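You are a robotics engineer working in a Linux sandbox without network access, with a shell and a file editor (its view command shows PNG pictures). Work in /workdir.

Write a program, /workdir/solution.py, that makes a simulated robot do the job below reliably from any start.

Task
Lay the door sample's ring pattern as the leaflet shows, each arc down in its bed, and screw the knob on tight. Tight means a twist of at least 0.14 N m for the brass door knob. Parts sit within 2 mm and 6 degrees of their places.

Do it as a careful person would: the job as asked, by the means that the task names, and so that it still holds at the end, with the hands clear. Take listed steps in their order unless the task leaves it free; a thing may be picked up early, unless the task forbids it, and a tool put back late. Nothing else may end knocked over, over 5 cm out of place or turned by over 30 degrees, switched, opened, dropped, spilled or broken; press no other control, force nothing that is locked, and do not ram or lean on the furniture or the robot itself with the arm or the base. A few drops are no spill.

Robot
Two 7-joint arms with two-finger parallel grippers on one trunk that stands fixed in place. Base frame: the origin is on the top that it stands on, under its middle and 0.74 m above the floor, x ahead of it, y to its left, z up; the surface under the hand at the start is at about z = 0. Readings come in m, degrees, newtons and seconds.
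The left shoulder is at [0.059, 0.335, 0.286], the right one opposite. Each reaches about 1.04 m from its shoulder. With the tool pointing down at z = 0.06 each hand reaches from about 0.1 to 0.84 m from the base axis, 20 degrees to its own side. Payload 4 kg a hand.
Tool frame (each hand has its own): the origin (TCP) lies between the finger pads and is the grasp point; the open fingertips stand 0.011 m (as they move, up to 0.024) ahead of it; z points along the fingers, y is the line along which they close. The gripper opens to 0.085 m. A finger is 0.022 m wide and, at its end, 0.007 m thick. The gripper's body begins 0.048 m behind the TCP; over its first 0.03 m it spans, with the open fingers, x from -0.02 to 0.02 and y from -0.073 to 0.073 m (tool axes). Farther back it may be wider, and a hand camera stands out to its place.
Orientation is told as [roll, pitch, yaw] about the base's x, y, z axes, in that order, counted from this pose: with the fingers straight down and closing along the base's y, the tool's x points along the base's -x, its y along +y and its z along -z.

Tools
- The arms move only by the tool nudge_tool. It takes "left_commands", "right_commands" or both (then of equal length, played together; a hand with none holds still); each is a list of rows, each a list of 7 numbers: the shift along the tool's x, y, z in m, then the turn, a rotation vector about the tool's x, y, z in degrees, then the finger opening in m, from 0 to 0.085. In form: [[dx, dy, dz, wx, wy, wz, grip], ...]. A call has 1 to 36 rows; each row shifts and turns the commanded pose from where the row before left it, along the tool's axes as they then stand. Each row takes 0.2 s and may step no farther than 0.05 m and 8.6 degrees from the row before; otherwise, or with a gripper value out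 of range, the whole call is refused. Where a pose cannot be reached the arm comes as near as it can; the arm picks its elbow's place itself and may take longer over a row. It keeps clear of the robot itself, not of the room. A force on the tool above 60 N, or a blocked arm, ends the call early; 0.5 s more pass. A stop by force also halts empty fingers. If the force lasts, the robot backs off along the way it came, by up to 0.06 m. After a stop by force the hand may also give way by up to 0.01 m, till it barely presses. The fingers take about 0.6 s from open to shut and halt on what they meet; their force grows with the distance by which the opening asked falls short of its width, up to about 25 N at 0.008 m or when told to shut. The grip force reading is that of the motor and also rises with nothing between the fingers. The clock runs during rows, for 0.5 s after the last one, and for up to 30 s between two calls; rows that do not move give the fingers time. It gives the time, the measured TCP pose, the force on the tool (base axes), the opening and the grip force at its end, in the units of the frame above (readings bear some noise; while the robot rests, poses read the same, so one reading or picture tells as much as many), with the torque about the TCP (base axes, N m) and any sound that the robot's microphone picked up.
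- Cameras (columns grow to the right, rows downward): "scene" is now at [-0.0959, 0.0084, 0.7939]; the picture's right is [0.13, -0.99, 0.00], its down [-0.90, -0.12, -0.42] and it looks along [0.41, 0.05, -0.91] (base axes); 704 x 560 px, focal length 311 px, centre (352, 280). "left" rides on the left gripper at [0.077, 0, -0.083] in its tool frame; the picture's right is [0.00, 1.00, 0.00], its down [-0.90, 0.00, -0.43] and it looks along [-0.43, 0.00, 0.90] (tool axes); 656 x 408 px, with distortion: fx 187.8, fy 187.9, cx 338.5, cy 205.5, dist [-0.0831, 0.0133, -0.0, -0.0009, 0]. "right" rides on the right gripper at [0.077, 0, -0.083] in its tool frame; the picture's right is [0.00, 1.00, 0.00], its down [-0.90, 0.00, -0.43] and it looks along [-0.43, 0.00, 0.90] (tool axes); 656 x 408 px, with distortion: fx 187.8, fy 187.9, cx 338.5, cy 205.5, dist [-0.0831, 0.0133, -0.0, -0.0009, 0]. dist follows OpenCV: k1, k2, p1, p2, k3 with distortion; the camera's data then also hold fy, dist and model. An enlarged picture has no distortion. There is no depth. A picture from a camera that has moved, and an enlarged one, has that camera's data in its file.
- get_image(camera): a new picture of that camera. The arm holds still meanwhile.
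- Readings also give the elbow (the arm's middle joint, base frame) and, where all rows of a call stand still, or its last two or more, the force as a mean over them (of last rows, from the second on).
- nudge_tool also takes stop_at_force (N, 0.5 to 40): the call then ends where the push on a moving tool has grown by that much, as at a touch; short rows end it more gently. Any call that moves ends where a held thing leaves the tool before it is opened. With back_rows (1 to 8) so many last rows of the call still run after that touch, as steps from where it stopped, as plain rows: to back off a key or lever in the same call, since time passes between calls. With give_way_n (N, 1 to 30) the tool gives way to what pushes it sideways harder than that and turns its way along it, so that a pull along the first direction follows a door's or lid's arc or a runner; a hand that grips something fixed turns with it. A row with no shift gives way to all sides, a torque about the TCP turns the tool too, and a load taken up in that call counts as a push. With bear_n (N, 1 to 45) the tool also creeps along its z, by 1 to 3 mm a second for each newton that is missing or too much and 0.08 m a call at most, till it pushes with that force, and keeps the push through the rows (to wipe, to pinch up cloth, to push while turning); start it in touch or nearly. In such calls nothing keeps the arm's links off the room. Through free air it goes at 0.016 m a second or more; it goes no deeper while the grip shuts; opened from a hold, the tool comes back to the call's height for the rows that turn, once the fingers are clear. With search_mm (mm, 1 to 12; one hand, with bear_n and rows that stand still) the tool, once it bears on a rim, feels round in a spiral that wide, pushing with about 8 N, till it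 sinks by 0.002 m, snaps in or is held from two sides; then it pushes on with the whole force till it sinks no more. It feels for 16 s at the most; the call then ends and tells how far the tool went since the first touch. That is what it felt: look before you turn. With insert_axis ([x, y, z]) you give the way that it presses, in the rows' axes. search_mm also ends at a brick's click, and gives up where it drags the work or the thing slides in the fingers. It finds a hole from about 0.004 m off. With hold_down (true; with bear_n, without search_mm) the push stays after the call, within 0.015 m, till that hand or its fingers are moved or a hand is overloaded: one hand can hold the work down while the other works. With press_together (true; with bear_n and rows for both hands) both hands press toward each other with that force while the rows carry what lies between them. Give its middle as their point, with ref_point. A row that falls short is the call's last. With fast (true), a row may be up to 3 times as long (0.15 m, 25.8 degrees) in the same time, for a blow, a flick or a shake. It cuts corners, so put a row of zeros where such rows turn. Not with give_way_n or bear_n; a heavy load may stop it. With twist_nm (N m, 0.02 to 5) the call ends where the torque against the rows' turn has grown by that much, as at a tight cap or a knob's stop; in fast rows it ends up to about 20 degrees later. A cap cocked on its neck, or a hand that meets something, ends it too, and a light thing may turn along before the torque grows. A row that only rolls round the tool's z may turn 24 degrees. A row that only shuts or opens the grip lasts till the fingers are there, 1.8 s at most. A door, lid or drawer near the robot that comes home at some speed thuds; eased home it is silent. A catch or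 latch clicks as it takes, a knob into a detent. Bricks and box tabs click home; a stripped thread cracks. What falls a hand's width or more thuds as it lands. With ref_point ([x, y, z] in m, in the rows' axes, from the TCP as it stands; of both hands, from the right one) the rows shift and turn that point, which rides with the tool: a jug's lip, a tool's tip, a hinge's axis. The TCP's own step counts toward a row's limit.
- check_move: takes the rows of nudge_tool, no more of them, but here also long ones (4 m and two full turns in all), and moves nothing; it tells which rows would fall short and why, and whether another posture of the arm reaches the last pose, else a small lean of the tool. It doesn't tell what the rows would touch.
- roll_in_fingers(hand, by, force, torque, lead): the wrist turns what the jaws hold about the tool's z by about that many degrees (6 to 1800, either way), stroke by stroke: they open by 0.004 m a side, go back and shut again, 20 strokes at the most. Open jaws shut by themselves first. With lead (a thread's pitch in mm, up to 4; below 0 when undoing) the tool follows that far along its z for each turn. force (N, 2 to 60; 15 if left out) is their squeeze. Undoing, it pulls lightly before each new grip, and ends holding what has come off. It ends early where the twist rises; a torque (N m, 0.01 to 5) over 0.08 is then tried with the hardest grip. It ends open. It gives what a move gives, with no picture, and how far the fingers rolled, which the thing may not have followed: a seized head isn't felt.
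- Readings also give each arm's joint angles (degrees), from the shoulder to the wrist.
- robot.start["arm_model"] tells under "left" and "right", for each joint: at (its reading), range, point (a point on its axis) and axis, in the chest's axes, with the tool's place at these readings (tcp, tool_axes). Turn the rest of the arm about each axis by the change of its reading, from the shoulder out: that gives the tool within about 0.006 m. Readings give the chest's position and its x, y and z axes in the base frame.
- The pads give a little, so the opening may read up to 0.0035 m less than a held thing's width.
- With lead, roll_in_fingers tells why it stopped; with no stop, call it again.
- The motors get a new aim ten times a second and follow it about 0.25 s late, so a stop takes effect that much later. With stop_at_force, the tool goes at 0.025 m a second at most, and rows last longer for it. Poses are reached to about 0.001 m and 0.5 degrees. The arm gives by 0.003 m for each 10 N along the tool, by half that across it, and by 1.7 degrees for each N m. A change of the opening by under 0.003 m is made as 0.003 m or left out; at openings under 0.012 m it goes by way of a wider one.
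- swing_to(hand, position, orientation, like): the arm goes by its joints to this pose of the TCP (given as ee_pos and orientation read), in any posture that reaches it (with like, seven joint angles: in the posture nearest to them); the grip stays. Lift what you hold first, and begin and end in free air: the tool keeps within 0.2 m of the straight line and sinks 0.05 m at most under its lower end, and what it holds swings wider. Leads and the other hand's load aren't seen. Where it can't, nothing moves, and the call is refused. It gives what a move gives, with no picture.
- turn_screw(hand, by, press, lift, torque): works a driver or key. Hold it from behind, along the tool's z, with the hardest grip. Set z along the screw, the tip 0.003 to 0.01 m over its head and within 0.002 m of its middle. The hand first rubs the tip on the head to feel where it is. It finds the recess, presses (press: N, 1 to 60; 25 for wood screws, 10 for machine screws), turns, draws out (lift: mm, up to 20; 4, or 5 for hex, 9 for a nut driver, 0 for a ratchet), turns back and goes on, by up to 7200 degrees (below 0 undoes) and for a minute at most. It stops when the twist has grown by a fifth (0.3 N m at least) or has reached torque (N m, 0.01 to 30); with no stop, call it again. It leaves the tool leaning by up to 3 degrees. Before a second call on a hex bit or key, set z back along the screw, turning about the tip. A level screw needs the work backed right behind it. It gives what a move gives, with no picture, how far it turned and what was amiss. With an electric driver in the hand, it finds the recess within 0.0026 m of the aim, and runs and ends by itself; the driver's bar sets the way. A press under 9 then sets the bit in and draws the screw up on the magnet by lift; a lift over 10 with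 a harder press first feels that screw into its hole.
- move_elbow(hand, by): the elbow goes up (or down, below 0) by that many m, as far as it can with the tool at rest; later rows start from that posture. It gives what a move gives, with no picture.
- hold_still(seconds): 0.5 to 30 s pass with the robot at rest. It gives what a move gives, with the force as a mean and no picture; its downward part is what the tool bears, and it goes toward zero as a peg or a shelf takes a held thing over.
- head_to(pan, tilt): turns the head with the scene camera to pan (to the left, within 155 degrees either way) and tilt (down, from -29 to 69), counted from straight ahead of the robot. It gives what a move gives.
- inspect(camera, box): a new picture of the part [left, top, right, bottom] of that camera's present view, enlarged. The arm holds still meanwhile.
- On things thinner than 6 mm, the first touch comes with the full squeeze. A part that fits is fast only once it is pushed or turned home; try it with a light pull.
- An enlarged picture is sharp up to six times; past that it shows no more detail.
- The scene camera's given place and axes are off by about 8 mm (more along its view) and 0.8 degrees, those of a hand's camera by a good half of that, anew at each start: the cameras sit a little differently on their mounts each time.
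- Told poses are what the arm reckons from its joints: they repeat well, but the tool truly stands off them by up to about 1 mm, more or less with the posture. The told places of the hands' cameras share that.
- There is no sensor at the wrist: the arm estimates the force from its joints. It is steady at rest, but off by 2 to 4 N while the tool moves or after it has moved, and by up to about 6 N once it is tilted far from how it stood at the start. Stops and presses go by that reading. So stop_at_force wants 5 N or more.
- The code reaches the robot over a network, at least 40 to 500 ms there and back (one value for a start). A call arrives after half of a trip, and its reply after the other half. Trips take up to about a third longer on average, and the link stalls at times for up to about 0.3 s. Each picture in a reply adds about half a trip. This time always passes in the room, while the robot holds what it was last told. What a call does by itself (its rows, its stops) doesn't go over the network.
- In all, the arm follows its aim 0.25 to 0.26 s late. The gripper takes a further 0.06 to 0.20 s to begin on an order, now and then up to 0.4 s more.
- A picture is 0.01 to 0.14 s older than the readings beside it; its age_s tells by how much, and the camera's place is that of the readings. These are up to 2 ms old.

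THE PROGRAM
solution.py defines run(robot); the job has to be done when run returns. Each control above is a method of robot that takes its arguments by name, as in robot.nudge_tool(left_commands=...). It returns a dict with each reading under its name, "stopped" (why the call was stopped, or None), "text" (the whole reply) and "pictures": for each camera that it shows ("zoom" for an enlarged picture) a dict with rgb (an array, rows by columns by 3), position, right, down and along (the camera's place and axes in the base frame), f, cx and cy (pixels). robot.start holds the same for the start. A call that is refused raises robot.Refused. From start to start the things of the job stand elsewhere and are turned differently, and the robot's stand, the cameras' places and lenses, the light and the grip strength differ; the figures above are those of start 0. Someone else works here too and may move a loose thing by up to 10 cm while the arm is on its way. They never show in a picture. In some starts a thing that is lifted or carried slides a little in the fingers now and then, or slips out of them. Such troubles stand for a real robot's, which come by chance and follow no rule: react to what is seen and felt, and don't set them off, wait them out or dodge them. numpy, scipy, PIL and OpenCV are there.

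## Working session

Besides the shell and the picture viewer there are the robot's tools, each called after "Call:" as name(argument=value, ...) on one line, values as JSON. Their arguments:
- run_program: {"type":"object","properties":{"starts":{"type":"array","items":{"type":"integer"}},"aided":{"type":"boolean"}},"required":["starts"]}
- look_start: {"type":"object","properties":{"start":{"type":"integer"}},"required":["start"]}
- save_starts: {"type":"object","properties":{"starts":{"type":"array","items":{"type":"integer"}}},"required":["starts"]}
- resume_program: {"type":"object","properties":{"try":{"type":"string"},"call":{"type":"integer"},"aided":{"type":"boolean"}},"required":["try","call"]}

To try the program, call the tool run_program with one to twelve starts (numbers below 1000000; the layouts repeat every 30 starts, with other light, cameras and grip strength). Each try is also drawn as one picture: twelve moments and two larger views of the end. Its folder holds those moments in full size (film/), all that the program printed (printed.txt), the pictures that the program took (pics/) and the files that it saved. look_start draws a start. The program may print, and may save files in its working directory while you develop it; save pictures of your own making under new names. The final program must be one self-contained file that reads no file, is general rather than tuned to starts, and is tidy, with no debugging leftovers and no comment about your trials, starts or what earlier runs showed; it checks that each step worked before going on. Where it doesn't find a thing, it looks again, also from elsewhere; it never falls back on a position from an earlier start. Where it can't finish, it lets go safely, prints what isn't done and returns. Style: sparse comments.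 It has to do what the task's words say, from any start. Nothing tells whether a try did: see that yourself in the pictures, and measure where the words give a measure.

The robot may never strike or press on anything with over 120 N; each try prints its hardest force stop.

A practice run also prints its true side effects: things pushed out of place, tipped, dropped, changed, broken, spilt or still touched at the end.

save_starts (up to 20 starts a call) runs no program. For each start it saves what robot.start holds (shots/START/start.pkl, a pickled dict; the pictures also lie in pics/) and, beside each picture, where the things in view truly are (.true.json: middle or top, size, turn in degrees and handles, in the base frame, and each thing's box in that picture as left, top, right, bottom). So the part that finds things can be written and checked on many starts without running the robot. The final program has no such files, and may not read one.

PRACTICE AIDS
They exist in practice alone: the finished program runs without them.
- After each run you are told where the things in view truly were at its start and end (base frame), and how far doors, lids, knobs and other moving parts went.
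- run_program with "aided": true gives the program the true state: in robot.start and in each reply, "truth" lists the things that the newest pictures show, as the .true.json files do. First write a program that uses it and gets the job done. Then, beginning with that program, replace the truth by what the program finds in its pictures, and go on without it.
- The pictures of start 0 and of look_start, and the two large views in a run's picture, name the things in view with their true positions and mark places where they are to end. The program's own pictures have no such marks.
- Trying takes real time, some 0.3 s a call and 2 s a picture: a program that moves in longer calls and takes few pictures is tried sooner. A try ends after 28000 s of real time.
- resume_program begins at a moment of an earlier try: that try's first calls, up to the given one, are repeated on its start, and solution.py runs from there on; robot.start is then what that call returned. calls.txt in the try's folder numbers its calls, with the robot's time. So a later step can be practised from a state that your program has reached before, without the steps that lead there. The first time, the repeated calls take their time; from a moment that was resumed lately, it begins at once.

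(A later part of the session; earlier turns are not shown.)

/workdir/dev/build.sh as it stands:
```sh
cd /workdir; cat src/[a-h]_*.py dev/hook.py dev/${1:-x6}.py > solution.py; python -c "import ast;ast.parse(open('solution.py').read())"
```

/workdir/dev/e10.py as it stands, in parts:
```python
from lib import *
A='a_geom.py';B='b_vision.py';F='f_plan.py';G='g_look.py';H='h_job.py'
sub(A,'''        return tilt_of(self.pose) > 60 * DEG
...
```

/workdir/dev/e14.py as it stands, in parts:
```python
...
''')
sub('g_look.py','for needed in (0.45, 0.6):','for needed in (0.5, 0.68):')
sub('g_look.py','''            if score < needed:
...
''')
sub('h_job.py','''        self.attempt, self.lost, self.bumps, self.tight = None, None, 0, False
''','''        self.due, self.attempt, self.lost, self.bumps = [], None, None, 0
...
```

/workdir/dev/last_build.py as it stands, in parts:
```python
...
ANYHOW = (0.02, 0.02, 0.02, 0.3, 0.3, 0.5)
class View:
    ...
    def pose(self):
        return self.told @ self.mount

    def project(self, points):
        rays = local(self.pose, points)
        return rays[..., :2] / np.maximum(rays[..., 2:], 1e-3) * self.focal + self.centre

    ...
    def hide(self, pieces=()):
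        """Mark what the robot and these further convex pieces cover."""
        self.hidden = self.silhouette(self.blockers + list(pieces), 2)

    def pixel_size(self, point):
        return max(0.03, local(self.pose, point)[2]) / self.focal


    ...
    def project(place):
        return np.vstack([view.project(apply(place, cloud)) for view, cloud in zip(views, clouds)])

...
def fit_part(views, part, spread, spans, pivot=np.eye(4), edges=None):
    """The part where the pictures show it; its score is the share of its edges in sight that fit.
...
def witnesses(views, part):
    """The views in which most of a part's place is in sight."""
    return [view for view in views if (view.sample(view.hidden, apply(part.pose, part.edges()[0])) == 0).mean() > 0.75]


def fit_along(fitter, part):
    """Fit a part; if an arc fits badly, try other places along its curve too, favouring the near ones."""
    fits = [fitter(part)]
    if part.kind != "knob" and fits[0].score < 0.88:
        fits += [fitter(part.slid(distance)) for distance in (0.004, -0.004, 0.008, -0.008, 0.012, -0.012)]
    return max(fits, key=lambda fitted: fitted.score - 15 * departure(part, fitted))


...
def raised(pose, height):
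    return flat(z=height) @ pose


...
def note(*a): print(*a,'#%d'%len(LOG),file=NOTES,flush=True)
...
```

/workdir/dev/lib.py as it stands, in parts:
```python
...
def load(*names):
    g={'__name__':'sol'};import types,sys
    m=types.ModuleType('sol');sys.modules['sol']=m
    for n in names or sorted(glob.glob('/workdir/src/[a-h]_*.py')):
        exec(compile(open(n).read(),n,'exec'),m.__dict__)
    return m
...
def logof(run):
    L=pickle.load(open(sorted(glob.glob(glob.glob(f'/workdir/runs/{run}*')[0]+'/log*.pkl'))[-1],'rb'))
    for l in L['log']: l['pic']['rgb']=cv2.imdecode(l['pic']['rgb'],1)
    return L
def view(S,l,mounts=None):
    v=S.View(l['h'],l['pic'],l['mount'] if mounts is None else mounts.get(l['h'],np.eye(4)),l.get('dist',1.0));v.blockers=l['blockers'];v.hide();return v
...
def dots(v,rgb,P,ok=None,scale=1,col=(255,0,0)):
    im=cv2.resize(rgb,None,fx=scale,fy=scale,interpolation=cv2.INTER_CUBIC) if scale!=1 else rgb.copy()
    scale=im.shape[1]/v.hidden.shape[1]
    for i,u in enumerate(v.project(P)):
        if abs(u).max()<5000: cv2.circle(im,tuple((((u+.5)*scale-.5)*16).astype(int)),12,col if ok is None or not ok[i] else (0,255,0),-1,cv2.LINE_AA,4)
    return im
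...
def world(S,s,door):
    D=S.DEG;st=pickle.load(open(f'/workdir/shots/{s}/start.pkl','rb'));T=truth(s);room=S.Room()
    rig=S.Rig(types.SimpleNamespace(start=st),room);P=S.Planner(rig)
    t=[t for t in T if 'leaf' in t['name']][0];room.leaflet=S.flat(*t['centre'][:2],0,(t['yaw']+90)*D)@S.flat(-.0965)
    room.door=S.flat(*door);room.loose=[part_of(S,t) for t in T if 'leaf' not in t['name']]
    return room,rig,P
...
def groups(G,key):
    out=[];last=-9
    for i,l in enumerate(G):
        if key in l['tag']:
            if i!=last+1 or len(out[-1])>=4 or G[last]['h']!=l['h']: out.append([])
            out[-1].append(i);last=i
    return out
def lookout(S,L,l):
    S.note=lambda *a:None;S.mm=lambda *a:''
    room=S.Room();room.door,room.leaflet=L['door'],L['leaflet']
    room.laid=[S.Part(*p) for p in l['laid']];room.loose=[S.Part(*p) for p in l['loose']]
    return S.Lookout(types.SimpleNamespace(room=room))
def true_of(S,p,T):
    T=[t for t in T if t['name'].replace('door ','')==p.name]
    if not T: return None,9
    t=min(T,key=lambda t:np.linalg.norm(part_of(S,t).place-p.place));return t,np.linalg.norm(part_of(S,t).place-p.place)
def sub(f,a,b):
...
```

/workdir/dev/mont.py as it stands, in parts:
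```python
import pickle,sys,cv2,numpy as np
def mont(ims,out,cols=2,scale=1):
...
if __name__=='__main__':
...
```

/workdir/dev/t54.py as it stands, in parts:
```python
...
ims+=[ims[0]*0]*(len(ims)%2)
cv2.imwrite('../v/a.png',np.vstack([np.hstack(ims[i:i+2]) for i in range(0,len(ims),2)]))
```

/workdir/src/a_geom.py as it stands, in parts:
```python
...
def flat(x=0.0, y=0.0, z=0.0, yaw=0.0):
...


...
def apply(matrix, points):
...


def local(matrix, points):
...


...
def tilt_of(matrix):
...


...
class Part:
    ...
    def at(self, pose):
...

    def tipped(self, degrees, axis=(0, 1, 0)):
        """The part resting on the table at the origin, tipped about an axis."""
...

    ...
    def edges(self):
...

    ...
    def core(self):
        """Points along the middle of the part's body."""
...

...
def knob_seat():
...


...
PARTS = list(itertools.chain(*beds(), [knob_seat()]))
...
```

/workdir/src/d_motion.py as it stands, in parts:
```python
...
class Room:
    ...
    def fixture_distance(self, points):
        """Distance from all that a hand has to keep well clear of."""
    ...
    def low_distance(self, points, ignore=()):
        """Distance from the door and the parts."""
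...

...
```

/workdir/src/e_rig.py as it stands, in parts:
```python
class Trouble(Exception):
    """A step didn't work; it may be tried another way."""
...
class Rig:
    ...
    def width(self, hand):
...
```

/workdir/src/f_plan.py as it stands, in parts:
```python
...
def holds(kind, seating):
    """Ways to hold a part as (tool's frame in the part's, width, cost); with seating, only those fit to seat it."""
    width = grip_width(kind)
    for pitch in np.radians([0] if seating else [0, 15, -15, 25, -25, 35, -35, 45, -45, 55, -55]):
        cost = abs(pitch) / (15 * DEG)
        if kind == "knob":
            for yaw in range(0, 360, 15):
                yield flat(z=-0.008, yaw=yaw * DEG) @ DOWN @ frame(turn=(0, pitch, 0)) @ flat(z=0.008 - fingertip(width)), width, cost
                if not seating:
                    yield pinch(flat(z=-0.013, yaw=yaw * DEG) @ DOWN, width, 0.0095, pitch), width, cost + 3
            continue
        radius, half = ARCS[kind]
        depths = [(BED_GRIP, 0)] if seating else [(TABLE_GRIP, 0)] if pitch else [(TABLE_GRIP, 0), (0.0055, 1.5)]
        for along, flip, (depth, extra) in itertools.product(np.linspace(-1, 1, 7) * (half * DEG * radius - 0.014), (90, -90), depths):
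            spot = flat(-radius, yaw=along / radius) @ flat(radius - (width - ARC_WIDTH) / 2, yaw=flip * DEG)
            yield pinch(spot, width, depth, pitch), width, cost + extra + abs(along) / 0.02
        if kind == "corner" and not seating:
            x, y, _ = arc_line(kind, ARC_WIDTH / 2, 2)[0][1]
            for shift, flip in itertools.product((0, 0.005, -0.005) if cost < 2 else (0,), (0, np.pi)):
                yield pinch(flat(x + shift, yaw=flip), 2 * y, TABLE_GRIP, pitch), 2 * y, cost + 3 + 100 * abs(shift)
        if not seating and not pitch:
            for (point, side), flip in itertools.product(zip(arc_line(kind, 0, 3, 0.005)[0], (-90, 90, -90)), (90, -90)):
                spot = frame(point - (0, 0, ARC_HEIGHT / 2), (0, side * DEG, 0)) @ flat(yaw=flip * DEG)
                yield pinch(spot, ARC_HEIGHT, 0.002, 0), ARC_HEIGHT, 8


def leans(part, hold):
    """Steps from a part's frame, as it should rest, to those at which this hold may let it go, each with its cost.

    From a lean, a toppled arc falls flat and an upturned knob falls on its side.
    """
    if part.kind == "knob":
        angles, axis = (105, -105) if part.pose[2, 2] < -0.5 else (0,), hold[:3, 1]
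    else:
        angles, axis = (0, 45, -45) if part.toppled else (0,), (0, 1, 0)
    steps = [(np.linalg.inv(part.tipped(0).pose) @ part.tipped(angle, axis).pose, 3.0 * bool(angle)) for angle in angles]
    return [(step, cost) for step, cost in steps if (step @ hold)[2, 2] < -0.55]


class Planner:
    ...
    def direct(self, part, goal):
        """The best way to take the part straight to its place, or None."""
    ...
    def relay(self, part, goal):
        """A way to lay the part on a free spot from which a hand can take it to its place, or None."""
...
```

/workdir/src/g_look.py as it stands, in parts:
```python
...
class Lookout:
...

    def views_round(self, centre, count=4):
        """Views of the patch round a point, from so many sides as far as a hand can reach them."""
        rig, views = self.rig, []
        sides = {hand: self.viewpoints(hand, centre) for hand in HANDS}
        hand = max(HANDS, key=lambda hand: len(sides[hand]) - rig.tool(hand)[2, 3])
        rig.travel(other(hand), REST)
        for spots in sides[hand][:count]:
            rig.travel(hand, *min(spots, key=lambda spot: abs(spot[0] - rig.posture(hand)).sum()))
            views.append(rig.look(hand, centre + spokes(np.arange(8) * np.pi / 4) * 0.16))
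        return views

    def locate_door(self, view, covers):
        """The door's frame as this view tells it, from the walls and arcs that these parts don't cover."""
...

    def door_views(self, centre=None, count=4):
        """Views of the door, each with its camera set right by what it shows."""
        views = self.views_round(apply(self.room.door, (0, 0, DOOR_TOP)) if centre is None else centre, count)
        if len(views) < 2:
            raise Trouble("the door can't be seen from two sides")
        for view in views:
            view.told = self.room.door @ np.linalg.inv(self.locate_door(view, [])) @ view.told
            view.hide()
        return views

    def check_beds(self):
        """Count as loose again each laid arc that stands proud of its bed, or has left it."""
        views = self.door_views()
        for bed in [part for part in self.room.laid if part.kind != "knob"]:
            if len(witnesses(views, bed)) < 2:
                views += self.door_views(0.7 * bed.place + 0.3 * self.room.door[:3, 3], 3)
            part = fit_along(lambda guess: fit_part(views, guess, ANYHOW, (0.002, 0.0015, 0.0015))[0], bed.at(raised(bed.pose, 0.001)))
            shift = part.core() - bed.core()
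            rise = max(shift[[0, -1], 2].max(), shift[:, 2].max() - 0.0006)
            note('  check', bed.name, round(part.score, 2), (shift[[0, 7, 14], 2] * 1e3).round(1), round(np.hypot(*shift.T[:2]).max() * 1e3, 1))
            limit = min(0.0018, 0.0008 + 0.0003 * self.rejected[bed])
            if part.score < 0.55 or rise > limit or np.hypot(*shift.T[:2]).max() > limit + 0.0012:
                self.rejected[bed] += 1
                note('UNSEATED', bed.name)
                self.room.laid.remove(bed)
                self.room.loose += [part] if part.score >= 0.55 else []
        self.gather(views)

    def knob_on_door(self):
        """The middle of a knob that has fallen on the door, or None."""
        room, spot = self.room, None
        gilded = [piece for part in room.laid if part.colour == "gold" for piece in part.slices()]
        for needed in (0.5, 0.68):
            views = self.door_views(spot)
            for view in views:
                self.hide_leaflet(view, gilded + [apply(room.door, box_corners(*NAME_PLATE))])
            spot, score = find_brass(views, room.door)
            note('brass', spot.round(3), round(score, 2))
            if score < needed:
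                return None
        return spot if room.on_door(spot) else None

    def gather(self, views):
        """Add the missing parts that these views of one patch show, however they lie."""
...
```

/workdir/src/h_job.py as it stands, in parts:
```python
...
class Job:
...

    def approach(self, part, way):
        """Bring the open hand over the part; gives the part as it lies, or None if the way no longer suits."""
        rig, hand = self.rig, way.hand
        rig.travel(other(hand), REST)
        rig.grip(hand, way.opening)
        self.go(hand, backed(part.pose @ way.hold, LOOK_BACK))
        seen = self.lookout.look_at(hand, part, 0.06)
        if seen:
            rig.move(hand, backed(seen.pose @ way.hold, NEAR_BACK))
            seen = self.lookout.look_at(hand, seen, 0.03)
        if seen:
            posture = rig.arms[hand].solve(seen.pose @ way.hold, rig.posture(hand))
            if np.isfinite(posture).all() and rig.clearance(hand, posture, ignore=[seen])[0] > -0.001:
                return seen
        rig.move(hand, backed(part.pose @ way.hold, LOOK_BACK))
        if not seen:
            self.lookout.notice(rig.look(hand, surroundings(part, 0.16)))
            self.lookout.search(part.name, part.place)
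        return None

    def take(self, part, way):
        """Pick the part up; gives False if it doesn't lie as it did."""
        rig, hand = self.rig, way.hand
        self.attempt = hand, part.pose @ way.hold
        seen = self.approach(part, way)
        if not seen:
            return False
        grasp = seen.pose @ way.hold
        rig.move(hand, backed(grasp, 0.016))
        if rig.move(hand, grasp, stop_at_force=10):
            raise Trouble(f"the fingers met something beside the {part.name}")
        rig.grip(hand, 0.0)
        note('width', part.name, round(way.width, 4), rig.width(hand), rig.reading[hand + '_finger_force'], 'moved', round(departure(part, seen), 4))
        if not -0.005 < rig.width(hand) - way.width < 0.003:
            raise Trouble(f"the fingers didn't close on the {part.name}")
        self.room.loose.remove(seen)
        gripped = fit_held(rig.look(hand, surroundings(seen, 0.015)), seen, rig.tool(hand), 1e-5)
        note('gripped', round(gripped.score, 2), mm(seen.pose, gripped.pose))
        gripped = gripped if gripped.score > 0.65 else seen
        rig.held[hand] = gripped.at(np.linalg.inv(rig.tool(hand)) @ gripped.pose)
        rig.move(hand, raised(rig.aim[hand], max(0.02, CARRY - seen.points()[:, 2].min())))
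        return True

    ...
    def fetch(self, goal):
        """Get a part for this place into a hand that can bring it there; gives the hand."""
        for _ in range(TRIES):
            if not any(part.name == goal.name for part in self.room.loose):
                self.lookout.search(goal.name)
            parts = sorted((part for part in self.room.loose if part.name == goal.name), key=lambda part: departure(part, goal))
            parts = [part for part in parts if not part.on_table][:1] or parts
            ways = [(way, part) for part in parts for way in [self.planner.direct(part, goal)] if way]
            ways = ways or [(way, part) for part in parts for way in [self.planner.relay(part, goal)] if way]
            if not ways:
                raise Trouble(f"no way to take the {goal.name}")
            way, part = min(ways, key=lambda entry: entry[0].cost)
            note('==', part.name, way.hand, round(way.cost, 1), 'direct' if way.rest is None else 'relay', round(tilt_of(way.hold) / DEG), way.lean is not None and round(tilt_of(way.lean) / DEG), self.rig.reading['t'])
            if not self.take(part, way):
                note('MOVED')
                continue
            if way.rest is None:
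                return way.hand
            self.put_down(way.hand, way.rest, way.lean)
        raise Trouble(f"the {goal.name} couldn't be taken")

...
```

```bash
cd /workdir/dev; cat > t56.py <<'E'
from lib import *
import sys
S=load();D=S.DEG
def fixed(lo,G,idx):
    V=[view(S,G[i]) for i in idx]
    for v in V: v.told=lo.room.door@np.linalg.inv(lo.locate_door(v,[]))@v.told;v.hide()
    return V
rows=[]
for run,n in(('028_start43',121),('028_start46',246),('028_start46',260),('027_start42',121)):
    L=logof(run);G=L['log'];idx=[i for i in range(n-8,n) if 'check_beds' in G[i]['tag']];lo=lookout(S,L,G[idx[0]]);V=fixed(lo,G,idx);best=None
    for bed in lo.room.laid:
        p=S.fit_along(lambda g:S.fit_part(V,g,S.ANYHOW,(.002,.0015,.0015))[0],bed.at(S.raised(bed.pose,.001)));sh=p.core()-bed.core();r=sh[[0,-1],2].max()
        if best is None or r>best[0]: best=(r,bed,p)
    r,bed,p=best;_,fits,seen=S.fit_part(V,p,S.ANYHOW,(.0015,));print(run,len(V),bed.name,S.local(L['door'],bed.place).round(2),round(r*1e3,1),round(p.score,2),fits.sum(1),seen.sum(1))
    row=[]
    for v,i,f in zip(V,idx,fits):
        rgb=cv2.resize(G[i]['pic']['rgb'],v.warm.shape[::-1]);im=dots(v,rgb,S.apply(p.pose,p.edges()[0]),f,3);c=v.project(p.core().mean(0));h=int(3*.55*(bed.length+.015)/v.pixel_size(p.place))
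        row.append(cv2.resize(cv2.getRectSubPix(im,(2*h,2*h),tuple(c*3)),(340,340))[...,::-1])
    rows.append(np.hstack((row+[row[0]*0]*4)[:4]))
cv2.imwrite('../v/a.png',np.vstack(rows))
E
python t56.py
```

```text
028_start43 4 cream corner arc [ 0.1  -0.1   0.03] 4.8 0.68 [ 29  38   0 104] [ 41 100   0 104]
028_start46 4 cream corner arc [0.1  0.1  0.03] 1.1 0.83 [104  13  46  21] [104  16  77  21]
028_start46 4 cream corner arc [0.1  0.1  0.03] 1.4 0.73 [96  0 59 43] [104   0 104  43]
027_start42 4 gold outer arc [ 0.07 -0.07  0.03] 1.0 0.88 [ 14  86  83 100] [ 14  96 104 104]
```

View /workdir/v/a.png

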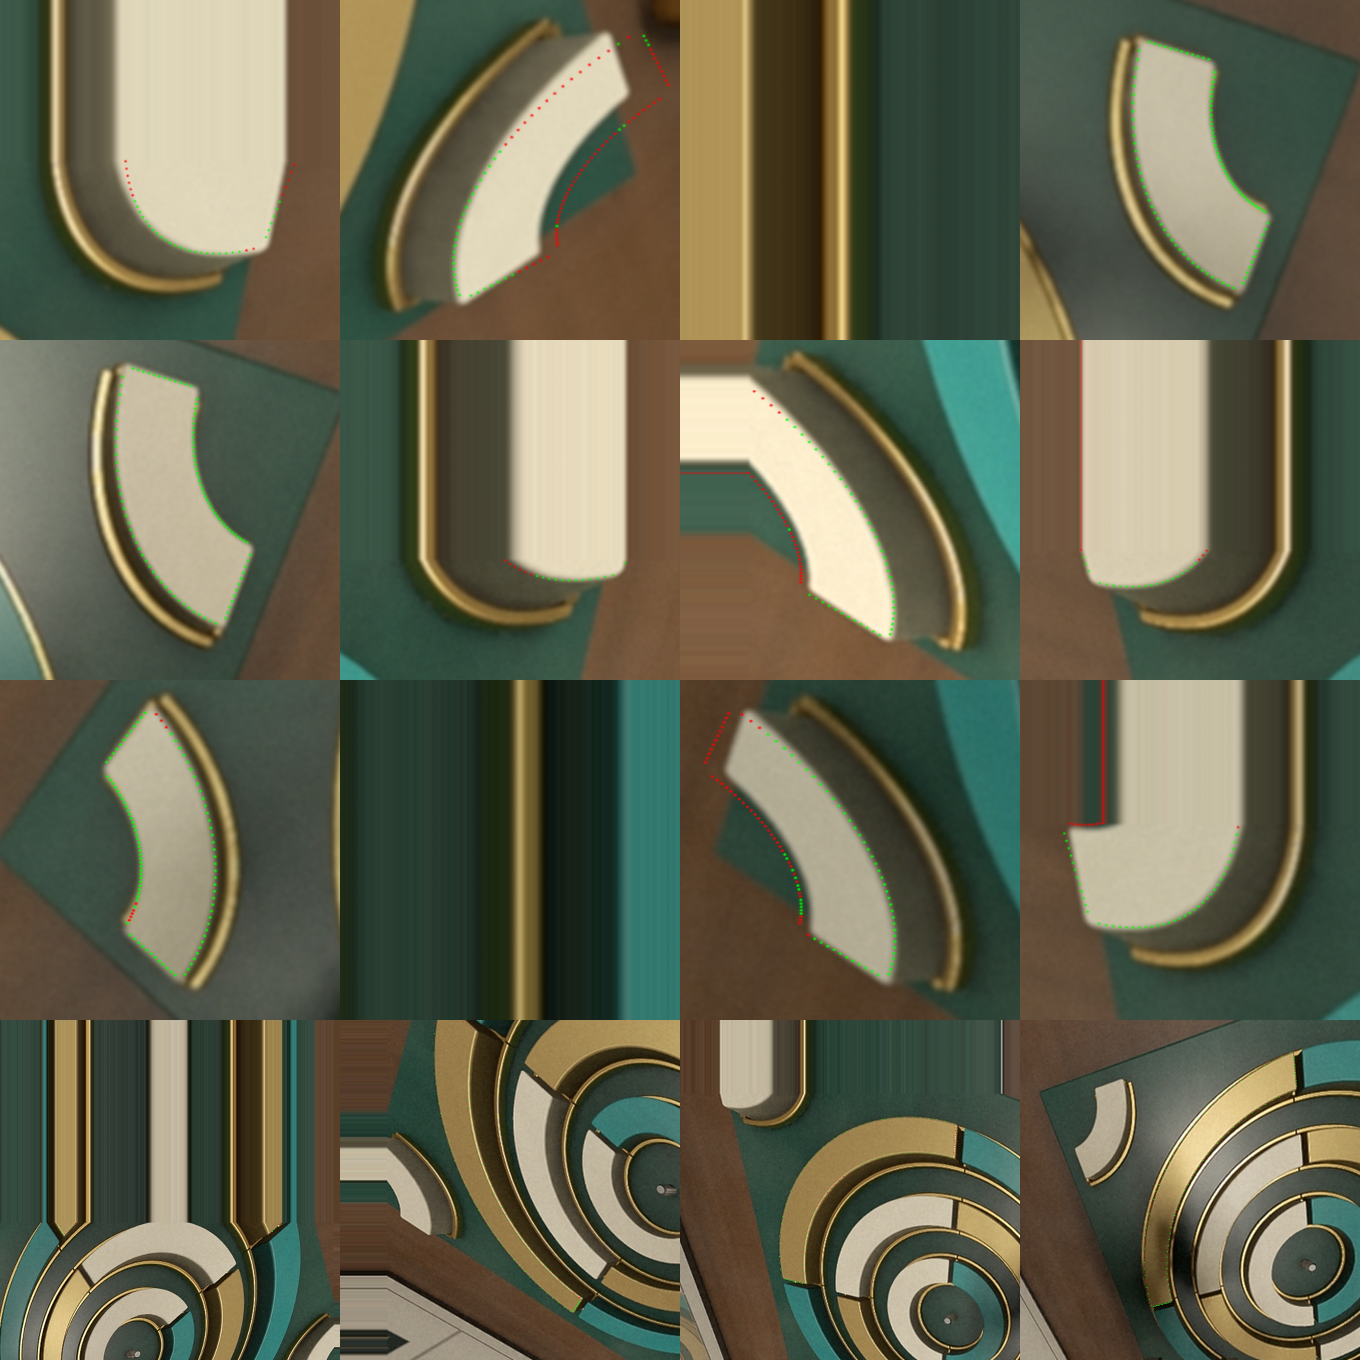

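```bash
cd /workdir/dev; cat > t57.py <<'E'
from lib import *
import sys
S=load();D=S.DEG
def fixed(lo,G,idx):
    V=[view(S,G[i]) for i in idx]
    for v in V: v.told=lo.room.door@np.linalg.inv(lo.locate_door(v,[]))@v.told;v.hide()
    return V
def F(V,bed,rises,spans): return max((S.fit_along(lambda g:S.fit_part(V,g,S.ANYHOW,spans)[0],bed.at(S.raised(bed.pose,r))) for r in rises),key=lambda p:p.score)
var=[((.001,),(.002,.0015,.0015)),((0,.0015),(.002,.0015,.0015)),((0,),(.003,.002,.0015,.0015))]
out=[]
for run in sys.argv[2:]:
    L=logof(run);G=L['log']
    for idx in groups(G,'check_beds'):
        if len(idx)<4: continue
        lo=lookout(S,L,G[idx[0]]);V=fixed(lo,G,idx);T=[t for i in idx for t in G[i]['truth']]
        for bed in lo.room.laid:
            if len(S.witnesses(V,bed))<2 or (bed.kind in('inner','middle') and len(lo.room.laid)>6): continue
            t,d=true_of(S,bed,T)
            if d>.01: continue
            r=[]
            for a in var:
                p=F(V,bed,*a);sh=p.core()-bed.core();r.append((max(sh[[0,-1],2].max(),sh[:,2].max()-.0006)*1e3,p.score,np.hypot(*sh.T[:2]).max()*1e3))
            out.append((run,idx[0],bed.kind,t['tilt'],r))
pickle.dump(out,open(sys.argv[1],'wb'))
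E
export OMP_NUM_THREADS=1 OPENBLAS_NUM_THREADS=1; cd ../runs; A=$(ls -d 022_start1[23] 023* 024_start3[0-3]); B=$(ls -d 024_start3[4-7] 025* 027* 028_start4[36]); cd ../dev; (python t57.py /tmp/a.pkl $A > /tmp/a.txt 2>&1 &) ; time python t57.py /tmp/b.pkl $B; sleep 20; cat /tmp/a.txt; python - <<'E'
import pickle,numpy as np
O=pickle.load(open('/tmp/a.pkl','rb'))+pickle.load(open('/tmp/b.pkl','rb'))
for k in range(3):
    print('variant',k,'true',[round(float(o[4][k][0]),1) for o in O if o[3]>1])
    for kind in('inner','middle','outer','corner'):
        a=np.array([o[4][k] for o in O if o[2]==kind and o[3]<=1]);print('  ',kind,len(a),'rise top',np.sort(a[:,0])[-6:].round(1),'score low',np.sort(a[:,1])[:3].round(2),'xy',np.sort(a[:,2])[-3:].round(1))
E
```

```text
variant 0 true [2.1, 2.0, 2.5, 1.4, 1.2, 1.3, 1.2]
   inner 99 rise top [-0.1 -0.1 -0.1 -0.1 -0.  -0. ] score low [0.87 0.88 0.9 ] xy [0.9 1.  1.2]
   middle 99 rise top [-0.1 -0.1 -0.1 -0.1 -0.1  0.2] score low [0.8  0.82 0.82] xy [1. 1. 1.]
   outer 269 rise top [0.9 0.9 0.9 1.  1.  1. ] score low [0.76 0.77 0.79] xy [1.2 1.2 1.2]
   corner 131 rise top [0.6 0.8 0.9 1.1 1.4 4.8] score low [0.68 0.73 0.78] xy [1.  1.  1.5]
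variant 1 true [2.1, 2.0, 2.5, 1.4, 1.1, 1.3, 1.2]
   inner 99 rise top [-0.1 -0.1 -0.1 -0.1 -0.  -0. ] score low [0.87 0.89 0.89] xy [0.9 1.  1.2]
   middle 99 rise top [-0.1 -0.1 -0.1 -0.1 -0.   0.1] score low [0.8  0.83 0.83] xy [1. 1. 1.]
   outer 269 rise top [0.8 0.9 0.9 1.  1.  1. ] score low [0.77 0.77 0.79] xy [1.2 1.2 1.2]
   corner 131 rise top [0.4 0.4 0.4 0.4 0.4 0.7] score low [0.87 0.92 0.94] xy [1.  1.  1.1]
variant 2 true [2.1, 2.0, 2.5, 1.4, 1.1, 1.3, 1.2]
   inner 99 rise top [-0.1 -0.1 -0.1 -0.1 -0.  -0. ] score low [0.87 0.89 0.89] xy [0.9 1.  1.2]
   middle 99 rise top [-0.1 -0.1 -0.1 -0.1 -0.1 -0.1] score low [0.77 0.81 0.82] xy [1. 1. 1.]
   outer 269 rise top [0.7 0.7 0.8 0.9 0.9 1.1] score low [0.76 0.77 0.78] xy [1.2 1.2 1.2]
   corner 131 rise top [0.4 0.4 0.4 0.4 0.4 0.8] score low [0.87 0.92 0.93] xy [1.  1.1 1.1]
real	0m55.452s
user	0m54.398s
sys	0m0.548s
```

```bash
cd /workdir; cat > dev/e15.py <<'E'
import sys;sys.path.insert(0,'/workdir/dev')
from lib import *
s=open('/workdir/src/g_look.py').read();a=s.index('    def check_beds(self):');b=s.index('    def knob_on_door(self):')
open('/workdir/src/g_look.py','w').write(s[:a]+'''    def judge(self, views, bed):
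        """The arc of this bed as the views show it, and whether it is down."""
        part = fit_along(lambda guess: fit_part(views, guess, ANYHOW, (0.003, 0.002, 0.0015, 0.0015))[0], bed)
        shift, limit = part.core() - bed.core(), min(0.0018, 0.0008 + 0.0003 * self.rejected[bed])
        rise = max(shift[[0, -1], 2].max(), shift[:, 2].max() - 0.0006)
        note('  check', bed.name, round(part.score, 2), (shift[[0, 7, 14], 2] * 1e3).round(1), round(np.hypot(*shift.T[:2]).max() * 1e3, 1))
        return part, part.score > 0.55 and rise < limit and np.hypot(*shift.T[:2]).max() < limit + 0.0012

    def check_beds(self):
        """Count as loose again each laid arc that, on a closer look too, stands proud of its bed or has left it."""
        views = self.door_views()
        for bed in [part for part in self.room.laid if part.kind != "knob"]:
            if len(witnesses(views, bed)) > 1 and self.judge(views, bed)[1]:
                continue
            note('SECOND', bed.name)
            views += self.door_views(0.7 * bed.place + 0.3 * self.room.door[:3, 3])
            part, down = self.judge(views, bed)
            if not down:
                self.rejected[bed] += 1
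                note('UNSEATED', bed.name)
                self.room.laid.remove(bed)
                self.room.loose += [part] if part.score > 0.7 else []
        self.gather(views)

'''+s[b:])
sub('g_look.py','def views_round(self, centre, count=4):\n        """Views of the patch round a point, from so many sides as far as a hand can reach them."""','def views_round(self, centre):\n        """Views of the patch round a point, from all sides that a hand can reach."""')
sub('g_look.py','for spots in sides[hand][:count]:','for spots in sides[hand]:')
sub('g_look.py','def door_views(self, centre=None, count=4):','def door_views(self, centre=None):')
sub('g_look.py','if centre is None else centre, count)','if centre is None else centre)')
sub('h_job.py','''        if not -0.005 < rig.width(hand) - way.width < 0.003:
            raise Trouble(f"the fingers didn't close on the {part.name}")
''','''        if not -0.005 < rig.width(hand) - way.width < 0.003:
            self.forget(seen)
            raise Trouble(f"the fingers didn't close on the {part.name}")
''')
sub('h_job.py','''            if not ways:
                raise Trouble''','''            if not ways:
                self.forget(parts[0])
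                raise Trouble''')
sub('h_job.py','''    def approach(self, part, way):''','''    def forget(self, part):
        """Have a part looked for afresh before the next try."""
        self.room.loose.remove(part)
        self.lost = part

    def approach(self, part, way):''')
sub('f_plan.py','''    for pitch in np.radians([0] if seating else [0, 15, -15, 25, -25, 35, -35, 45, -45, 55, -55]):
''','''    pitches = [] if seating else [15, 25, 35, 45, 55] + [75] * (kind == "knob")
    for pitch in np.radians([0] + [side * pitch for pitch in pitches for side in (1, -1)]):
''')
sub('f_plan.py','''    From a lean, a toppled arc falls flat and an upturned knob falls on its side.
    """
    if part.kind == "knob":
        angles, axis = (105, -105) if part.pose[2, 2] < -0.5 else (0,), hold[:3, 1]
    else:
        angles, axis = (0, 45, -45) if part.toppled else (0,), (0, 1, 0)
    steps = [(np.linalg.inv(part.tipped(0).pose) @ part.tipped(angle, axis).pose, 3.0 * bool(angle)) for angle in angles]
''','''    From a lean, an arc falls flat; the knob falls on its side, from where another hold can right it.
    """
    lean, axis = (105, hold[:3, 1]) if part.kind == "knob" else (45, (0, 1, 0))
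    steps = [(np.linalg.inv(part.tipped(0).pose) @ part.tipped(angle, axis).pose, 3.0 * bool(angle))
             for angle in ((0, lean, -lean) if part.toppled else (0,))]
''')
E
python dev/e15.py; cd dev; cat > t43.py <<'E'
from lib import *
import sys
S=load();D=S.DEG
s,dy=int(sys.argv[1]),float(sys.argv[2])
room,rig,P=world(S,s,(0.36,dy,0,0));goal=S.knob_seat().at(room.door@S.knob_seat().pose)
room.laid=[b.at(room.door@b.pose) for b in S.PARTS[:-1]]
rng=np.random.default_rng(s);res=[]
for k in range(40):
    while 1:
        x,y=rng.uniform(.05,.62),dy+rng.uniform(-.55,.5);room.loose=[];q=np.array([[x,y,.016]])
        if room.low_distance(q)[0]>.022 and room.fixture_distance(q)[0]>.02 and np.hypot(x-.06,abs(y)-.335)>.075: break
    a=(180,78,78)[k%3]
    p=goal.tipped(a);p=p.at(S.flat(x,y,0,rng.uniform(0,6.3))@p.pose);room.loose=[p];t=time.time();w=P.direct(p,goal) or P.relay(p,goal)
    res.append('D' if w and w.rest is None else 'L' if w and S.tilt_of(w.lean)>.1 else 'R' if w else '[%.2f %.2f %d %s %d]'%(x,y,a,p.pose[:2,2].round(1),time.time()-t))
print(s,dy,*res)
E
export OMP_NUM_THREADS=1 OPENBLAS_NUM_THREADS=1; (python t43.py 1 .1 > /tmp/a.txt 2>&1 &); python t43.py 2 -.2; sleep 10; cat /tmp/a.txt
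```

```text
2 -0.2 L L L L L R L R R L L R L R R L R R L L R L R R L L R L R R L L R L L R L L L L
1 0.1 L L L L R R L R L L L L L R R L R R L L L L L L L R R L R L L L R L R R L R R L
```

```bash
cd /workdir/dev; cat > t58.py <<'E'
from lib import *
import sys
S=load();D=S.DEG
s,dy=1,.1
room,rig,P=world(S,s,(0.36,dy,0,0));goal=S.knob_seat().at(room.door@S.knob_seat().pose)
room.laid=[b.at(room.door@b.pose) for b in S.PARTS[:-1]]
rng=np.random.default_rng(s)
for k in range(24):
    while 1:
        x,y=rng.uniform(.05,.62),dy+rng.uniform(-.55,.5);room.loose=[];q=np.array([[x,y,.016]])
        if room.low_distance(q)[0]>.022 and room.fixture_distance(q)[0]>.02 and np.hypot(x-.06,abs(y)-.335)>.075: break
    p=goal.tipped((78,180)[k%4==3]);p=p.at(S.flat(x,y,0,rng.uniform(0,6.3))@p.pose);out=[round(x,2),round(y,2)]
    for n in range(4):
        room.loose=[p];w=P.relay(p,goal)
        if not w: out.append(None);break
        out.append('%s c%.1f hold%d take%d rel%d %s'%(w.hand[0],w.cost,np.arccos(-w.hold[2,2])/D,S.tilt_of(p.pose@w.hold)/D,S.tilt_of(w.lean@w.hold)/D,w.rest[:2,3].round(2)))
        if S.tilt_of(w.lean)<.1: break
        z=(w.rest@w.lean)[:3,2];p=goal.tipped(78);p=p.at(S.flat(*w.rest[:2,3],0,np.arctan2(z[1],z[0]))@p.pose)
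    print(*out,sep=' | ')
E
python t58.py
```

```text
0.34 | 0.55 | l c3.7 hold55 take22 rel55 [0.38 0.63]
0.29 | 0.42 | l c9.6 hold75 take14 rel30 [0.48 0.52] | l c3.0 hold34 take42 rel34 [0.48 0.52]
0.36 | -0.42 | r c8.0 hold75 take2 rel29 [ 0.52 -0.43] | r c8.0 hold75 take2 rel29 [ 0.52 -0.43] | r c2.0 hold15 take63 rel15 [ 0.52 -0.43]
0.36 | -0.1 | l c8.2 hold155 take24 rel50 [ 0.27 -0.11] | l c3.7 hold55 take22 rel55 [ 0.24 -0.11]
0.13 | -0.03 | r c3.0 hold34 take42 rel34 [0.13 0.14]
0.2 | 0.34 | l c3.0 hold34 take42 rel34 [0.52 0.45]
0.33 | 0.58 | l c2.6 hold24 take52 rel24 [0.41 0.63]
0.21 | -0.28 | l c8.2 hold155 take24 rel50 [ 0.16 -0.14] | l c8.0 hold75 take2 rel29 [ 0.13 -0.14] | l c3.3 hold45 take32 rel45 [ 0.13 -0.14]
0.34 | -0.33 | r c9.2 hold75 take2 rel29 [ 0.52 -0.36] | r c2.0 hold15 take63 rel15 [ 0.52 -0.32]
0.57 | -0.41 | r c3.0 hold34 take43 rel34 [ 0.52 -0.43]
0.31 | -0.38 | r c9.3 hold75 take3 rel29 [ 0.52 -0.43] | r c8.0 hold75 take2 rel29 [ 0.52 -0.43] | r c2.0 hold15 take63 rel15 [ 0.52 -0.43]
0.54 | 0.17 | r c8.2 hold155 take24 rel50 [0.48 0.35] | l c3.0 hold34 take42 rel34 [0.52 0.42]
0.53 | 0.08 | l c3.3 hold45 take32 rel45 [ 0.45 -0.11]
0.48 | -0.29 | r c3.7 hold55 take22 rel55 [ 0.52 -0.32]
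0.44 | 0.38 | l c3.0 hold34 take42 rel34 [0.52 0.42]
0.51 | -0.25 | l c8.2 hold155 take24 rel49 [ 0.52 -0.25] | r c3.7 hold55 take22 rel55 [ 0.52 -0.25]
0.54 | 0.45 | l c3.7 hold55 take22 rel55 [0.52 0.45]
0.32 | -0.16 | r c3.0 hold34 take42 rel34 [ 0.27 -0.11]
0.42 | 0.31 | r c2.6 hold24 take53 rel24 [0.48 0.35]
0.21 | -0.22 | l c8.2 hold155 take24 rel50 [ 0.16 -0.14] | l c8.0 hold75 take3 rel29 [ 0.13 -0.14] | l c3.3 hold45 take32 rel45 [ 0.13 -0.14]
0.51 | 0.56 | l c8.0 hold75 take2 rel29 [0.48 0.56] | l c3.3 hold45 take32 rel45 [0.48 0.56]
0.32 | 0.49 | l c3.0 hold34 take42 rel34 [0.45 0.59]
0.39 | -0.42 | r c8.1 hold75 take2 rel29 [ 0.52 -0.43] | r c8.0 hold75 take2 rel29 [ 0.52 -0.43] | r c2.0 hold15 take63 rel15 [ 0.52 -0.43]
0.57 | 0.42 | l c8.2 hold155 take25 rel50 [0.52 0.49] | l c3.7 hold55 take22 rel55 [0.52 0.49]
```

```bash
cd /workdir; sh dev/build.sh x9; cat > dev/ev2.sh <<'E'
for d in /workdir/runs/$1*; do echo "-- $(basename $d)"; grep -E "DROP|GRAB|ONDOOR|toppled \[\(|TROUBLE|UNSEAT|SECOND|== brass|HOME|MOVED" $d/notes.txt | sed 's/np.float64//; s/array//g; s/brass knob/K/; s/  */ /g' | cut -c1-64 | uniq | paste -sd'|'; done
E
```

```text
(no output)
```

Call:
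run_program(starts=[43,46,47], aided=true)

```text
start 43: the program ran to its end; ended at 2235 s after 1218 calls; force stops 0; side effects: none; picture: runs/029_start43/film.png
truly, at the start (base frame, m): cream inner arc middle [0.049, -0.099, 0.007], turned -164.0 degrees; teal inner arc middle [0.579, -0.442, 0.007], turned -11.0 degrees; gold middle arc middle [0.32, -0.244, 0.007], turned -67.0 degrees; cream middle arc middle [0.157, -0.171, 0.007], turned 7.0 degrees; gold middle arc middle [0.203, -0.296, 0.007], turned 129.0 degrees; cream middle arc middle [0.365, -0.379, 0.007], turned 172.0 degrees; teal outer arc middle [0.248, 0.216, 0.007], turned -91.0 degrees; gold outer arc middle [0.424, 0.239, 0.007], turned -84.0 degrees; teal outer arc middle [0.577, 0.423, 0.007], turned -134.0 degrees; gold outer arc middle [0.343, 0.295, 0.007], turned -91.0 degrees; cream corner arc middle [0.361, 0.538, 0.007], turned -68.0 degrees; cream corner arc middle [0.158, 0.272, 0.007], turned -104.0 degrees; cream corner arc middle [0.198, 0.341, 0.007], turned -84.0 degrees; brass door knob middle [0.527, -0.112, 0.019], turned 67.0 degrees; door sample leaflet middle [0.663, 0.037, 0.133], turned -91.0 degrees
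truly, at the end (base frame, m): cream inner arc middle [0.381, 0.0, 0.025], turned -90.0 degrees; teal inner arc middle [0.339, 0.0, 0.025], turned 90.0 degrees; gold middle arc middle [0.401, 0.041, 0.025], turned -45.0 degrees; cream middle arc middle [0.401, -0.041, 0.025], turned -135.0 degrees; gold middle arc middle [0.318, -0.042, 0.025], turned 135.0 degrees; cream middle arc middle [0.319, 0.041, 0.025], turned 45.0 degrees; teal outer arc middle [0.421, 0.062, 0.025], turned -45.0 degrees; gold outer arc middle [0.421, -0.061, 0.025], turned -135.0 degrees; teal outer arc middle [0.299, -0.062, 0.025], turned 135.0 degrees; gold outer arc middle [0.299, 0.062, 0.025], turned 45.0 degrees; cream corner arc middle [0.259, 0.1, 0.025], turned -136.0 degrees; cream corner arc middle [0.461, 0.101, 0.025], turned 135.0 degrees; cream corner arc middle [0.259, -0.101, 0.025], turned -45.0 degrees; cream corner arc middle [0.461, -0.101, 0.025], turned 46.0 degrees; brass door knob middle [0.212, 0.061, 0.019], turned -88.0 degrees
Traceback (most recent call last):
  File "solution.py", line 1820, in run
    drops(job,knob_seat().at(job.room.door@knob_seat().pose))
    ~~~~~^^^^^^^^^^^^^^^^^^^^^^^^^^^^^^^^^^^^^^^^^^^^^^^^^^^^
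  File "solution.py", line 1811, in drops
    try: hand=job.persist(job.set_knob,goal);break
              ~~~~~~~~~~~^^^^^^^^^^^^^^^^^^^
  File "solution.py", line 1731, in persist
    return action(*arguments)
  File "solution.py", line 1651, in set_knob
    rig, hand = self.rig, self.fetch(goal)
                          ~~~~~~~~~~^^^^^^
  File "solution.py", line 1582, in fetch
    raise Trouble(f"no way to take the {goal.name}")
<run_path>.Trouble: no way to take the brass knob

start 46: the program ran to its end; ended at 2321 s after 1082 calls; force stops 0; side effects: none; picture: runs/029_start46/film.png
truly, at the start (base frame, m): cream inner arc middle [0.217, -0.387, 0.007], turned 27.0 degrees; teal inner arc middle [0.33, -0.312, 0.007], turned -29.0 degrees; gold middle arc middle [0.534, -0.341, 0.007], turned -52.0 degrees; cream middle arc middle [0.403, -0.451, 0.007], turned 146.0 degrees; gold middle arc middle [0.515, 0.034, 0.007], turned 97.0 degrees; cream middle arc middle [0.106, -0.207, 0.007], turned -105.0 degrees; teal outer arc middle [0.081, 0.121, 0.007], turned 89.0 degrees; gold outer arc middle [0.206, 0.274, 0.007], turned 7.0 degrees; teal outer arc middle [0.465, 0.255, 0.007], turned -114.0 degrees; gold outer arc middle [0.332, 0.278, 0.007], turned -99.0 degrees; cream corner arc middle [0.198, 0.392, 0.007], turned -103.0 degrees; cream corner arc middle [0.337, 0.453, 0.007], turned 0.0 degrees; cream corner arc middle [0.587, 0.327, 0.007], turned 107.0 degrees; cream corner arc middle [0.458, 0.43, 0.007], turned 43.0 degrees; brass door knob middle [0.405, -0.196, 0.019], turned 114.0 degrees; door sample leaflet middle [0.659, 0.0, 0.133], turned -90.0 degrees
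truly, at the end (base frame, m): cream inner arc middle [0.381, 0.0, 0.025], turned -90.0 degrees; teal inner arc middle [0.339, 0.0, 0.025], turned 89.0 degrees; gold middle arc middle [0.402, 0.042, 0.025], turned -45.0 degrees; cream middle arc middle [0.402, -0.041, 0.025], turned -135.0 degrees; gold middle arc middle [0.319, -0.041, 0.025], turned 136.0 degrees; cream middle arc middle [0.318, 0.042, 0.025], turned 45.0 degrees; teal outer arc middle [0.298, -0.061, 0.025], turned 135.0 degrees; gold outer arc middle [0.299, 0.062, 0.025], turned 45.0 degrees; teal outer arc middle [0.421, 0.062, 0.025], turned -45.0 degrees; gold outer arc middle [0.422, -0.061, 0.025], turned -135.0 degrees; cream corner arc middle [0.259, 0.101, 0.025], turned -136.0 degrees; cream corner arc middle [0.259, -0.101, 0.025], turned -44.0 degrees; cream corner arc middle [0.461, 0.101, 0.025], turned 135.0 degrees; cream corner arc middle [0.461, -0.1, 0.025], turned 45.0 degrees; brass door knob middle [0.36, 0.0, 0.037], turned 11.0 degrees

start 47: the program ran to its end; ended at 1526 s after 729 calls; force stops 0; side effects: none; picture: runs/029_start47/film.png
truly, at the start (base frame, m): cream inner arc middle [0.388, -0.486, 0.007], turned 84.0 degrees; gold middle arc middle [0.187, -0.629, 0.007], turned -91.0 degrees; cream middle arc middle [0.19, -0.345, 0.007], turned 130.0 degrees; gold middle arc middle [0.296, -0.492, 0.007], turned 42.0 degrees; cream middle arc middle [0.592, -0.466, 0.007], turned -152.0 degrees; teal outer arc middle [0.324, 0.152, 0.007], turned -2.0 degrees; gold outer arc middle [0.473, -0.017, 0.007], turned -130.0 degrees; teal outer arc middle [0.139, 0.005, 0.007], turned 123.0 degrees; gold outer arc middle [0.496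, 0.332, 0.007], turned -17.0 degrees; cream corner arc middle [0.247, 0.086, 0.007], turned -90.0 degrees; cream corner arc middle [0.497, 0.237, 0.007], turned -81.0 degrees; cream corner arc middle [0.25, 0.264, 0.007], turned -59.0 degrees; cream corner arc middle [0.339, 0.247, 0.007], turned 167.0 degrees; brass door knob middle [0.384, -0.389, 0.019], turned 80.0 degrees; door sample leaflet middle [0.664, -0.082, 0.133], turned -91.0 degrees
truly, at the end (base frame, m): cream inner arc middle [0.381, -0.199, 0.025], turned -90.0 degrees; teal inner arc middle [0.339, -0.2, 0.025], turned 90.0 degrees; gold middle arc middle [0.401, -0.159, 0.025], turned -45.0 degrees; cream middle arc middle [0.318, -0.158, 0.025], turned 45.0 degrees; gold middle arc middle [0.319, -0.241, 0.025], turned 135.0 degrees; cream middle arc middle [0.401, -0.241, 0.025], turned -135.0 degrees; teal outer arc middle [0.422, -0.139, 0.025], turned -45.0 degrees; gold outer arc middle [0.421, -0.262, 0.025], turned -135.0 degrees; teal outer arc middle [0.299, -0.262, 0.025], turned 135.0 degrees; gold outer arc middle [0.299, -0.138, 0.025], turned 45.0 degrees; cream corner arc middle [0.259, -0.301, 0.025], turned -44.0 degrees; cream corner arc middle [0.461, -0.099, 0.025], turned 135.0 degrees; cream corner arc middle [0.259, -0.099, 0.025], turned -136.0 degrees; cream corner arc middle [0.461, -0.301, 0.025], turned 45.0 degrees; brass door knob middle [0.34, 0.018, 0.014], turned 67.0 degrees
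Traceback (most recent call last):
  File "solution.py", line 1820, in run
    drops(job,knob_seat().at(job.room.door@knob_seat().pose))
    ~~~~~^^^^^^^^^^^^^^^^^^^^^^^^^^^^^^^^^^^^^^^^^^^^^^^^^^^^
  File "solution.py", line 1811, in drops
    try: hand=job.persist(job.set_knob,goal);break
              ~~~~~~~~~~~^^^^^^^^^^^^^^^^^^^
  File "solution.py", line 1731, in persist
    return action(*arguments)
  File "solution.py", line 1651, in set_knob
    rig, hand = self.rig, self.fetch(goal)
                          ~~~~~~~~~~^^^^^^
  File "solution.py", line 1591, in fetch
    raise Trouble(f"the {goal.name} couldn't be taken")
<run_path>.Trouble: the brass knob couldn't be taken
```

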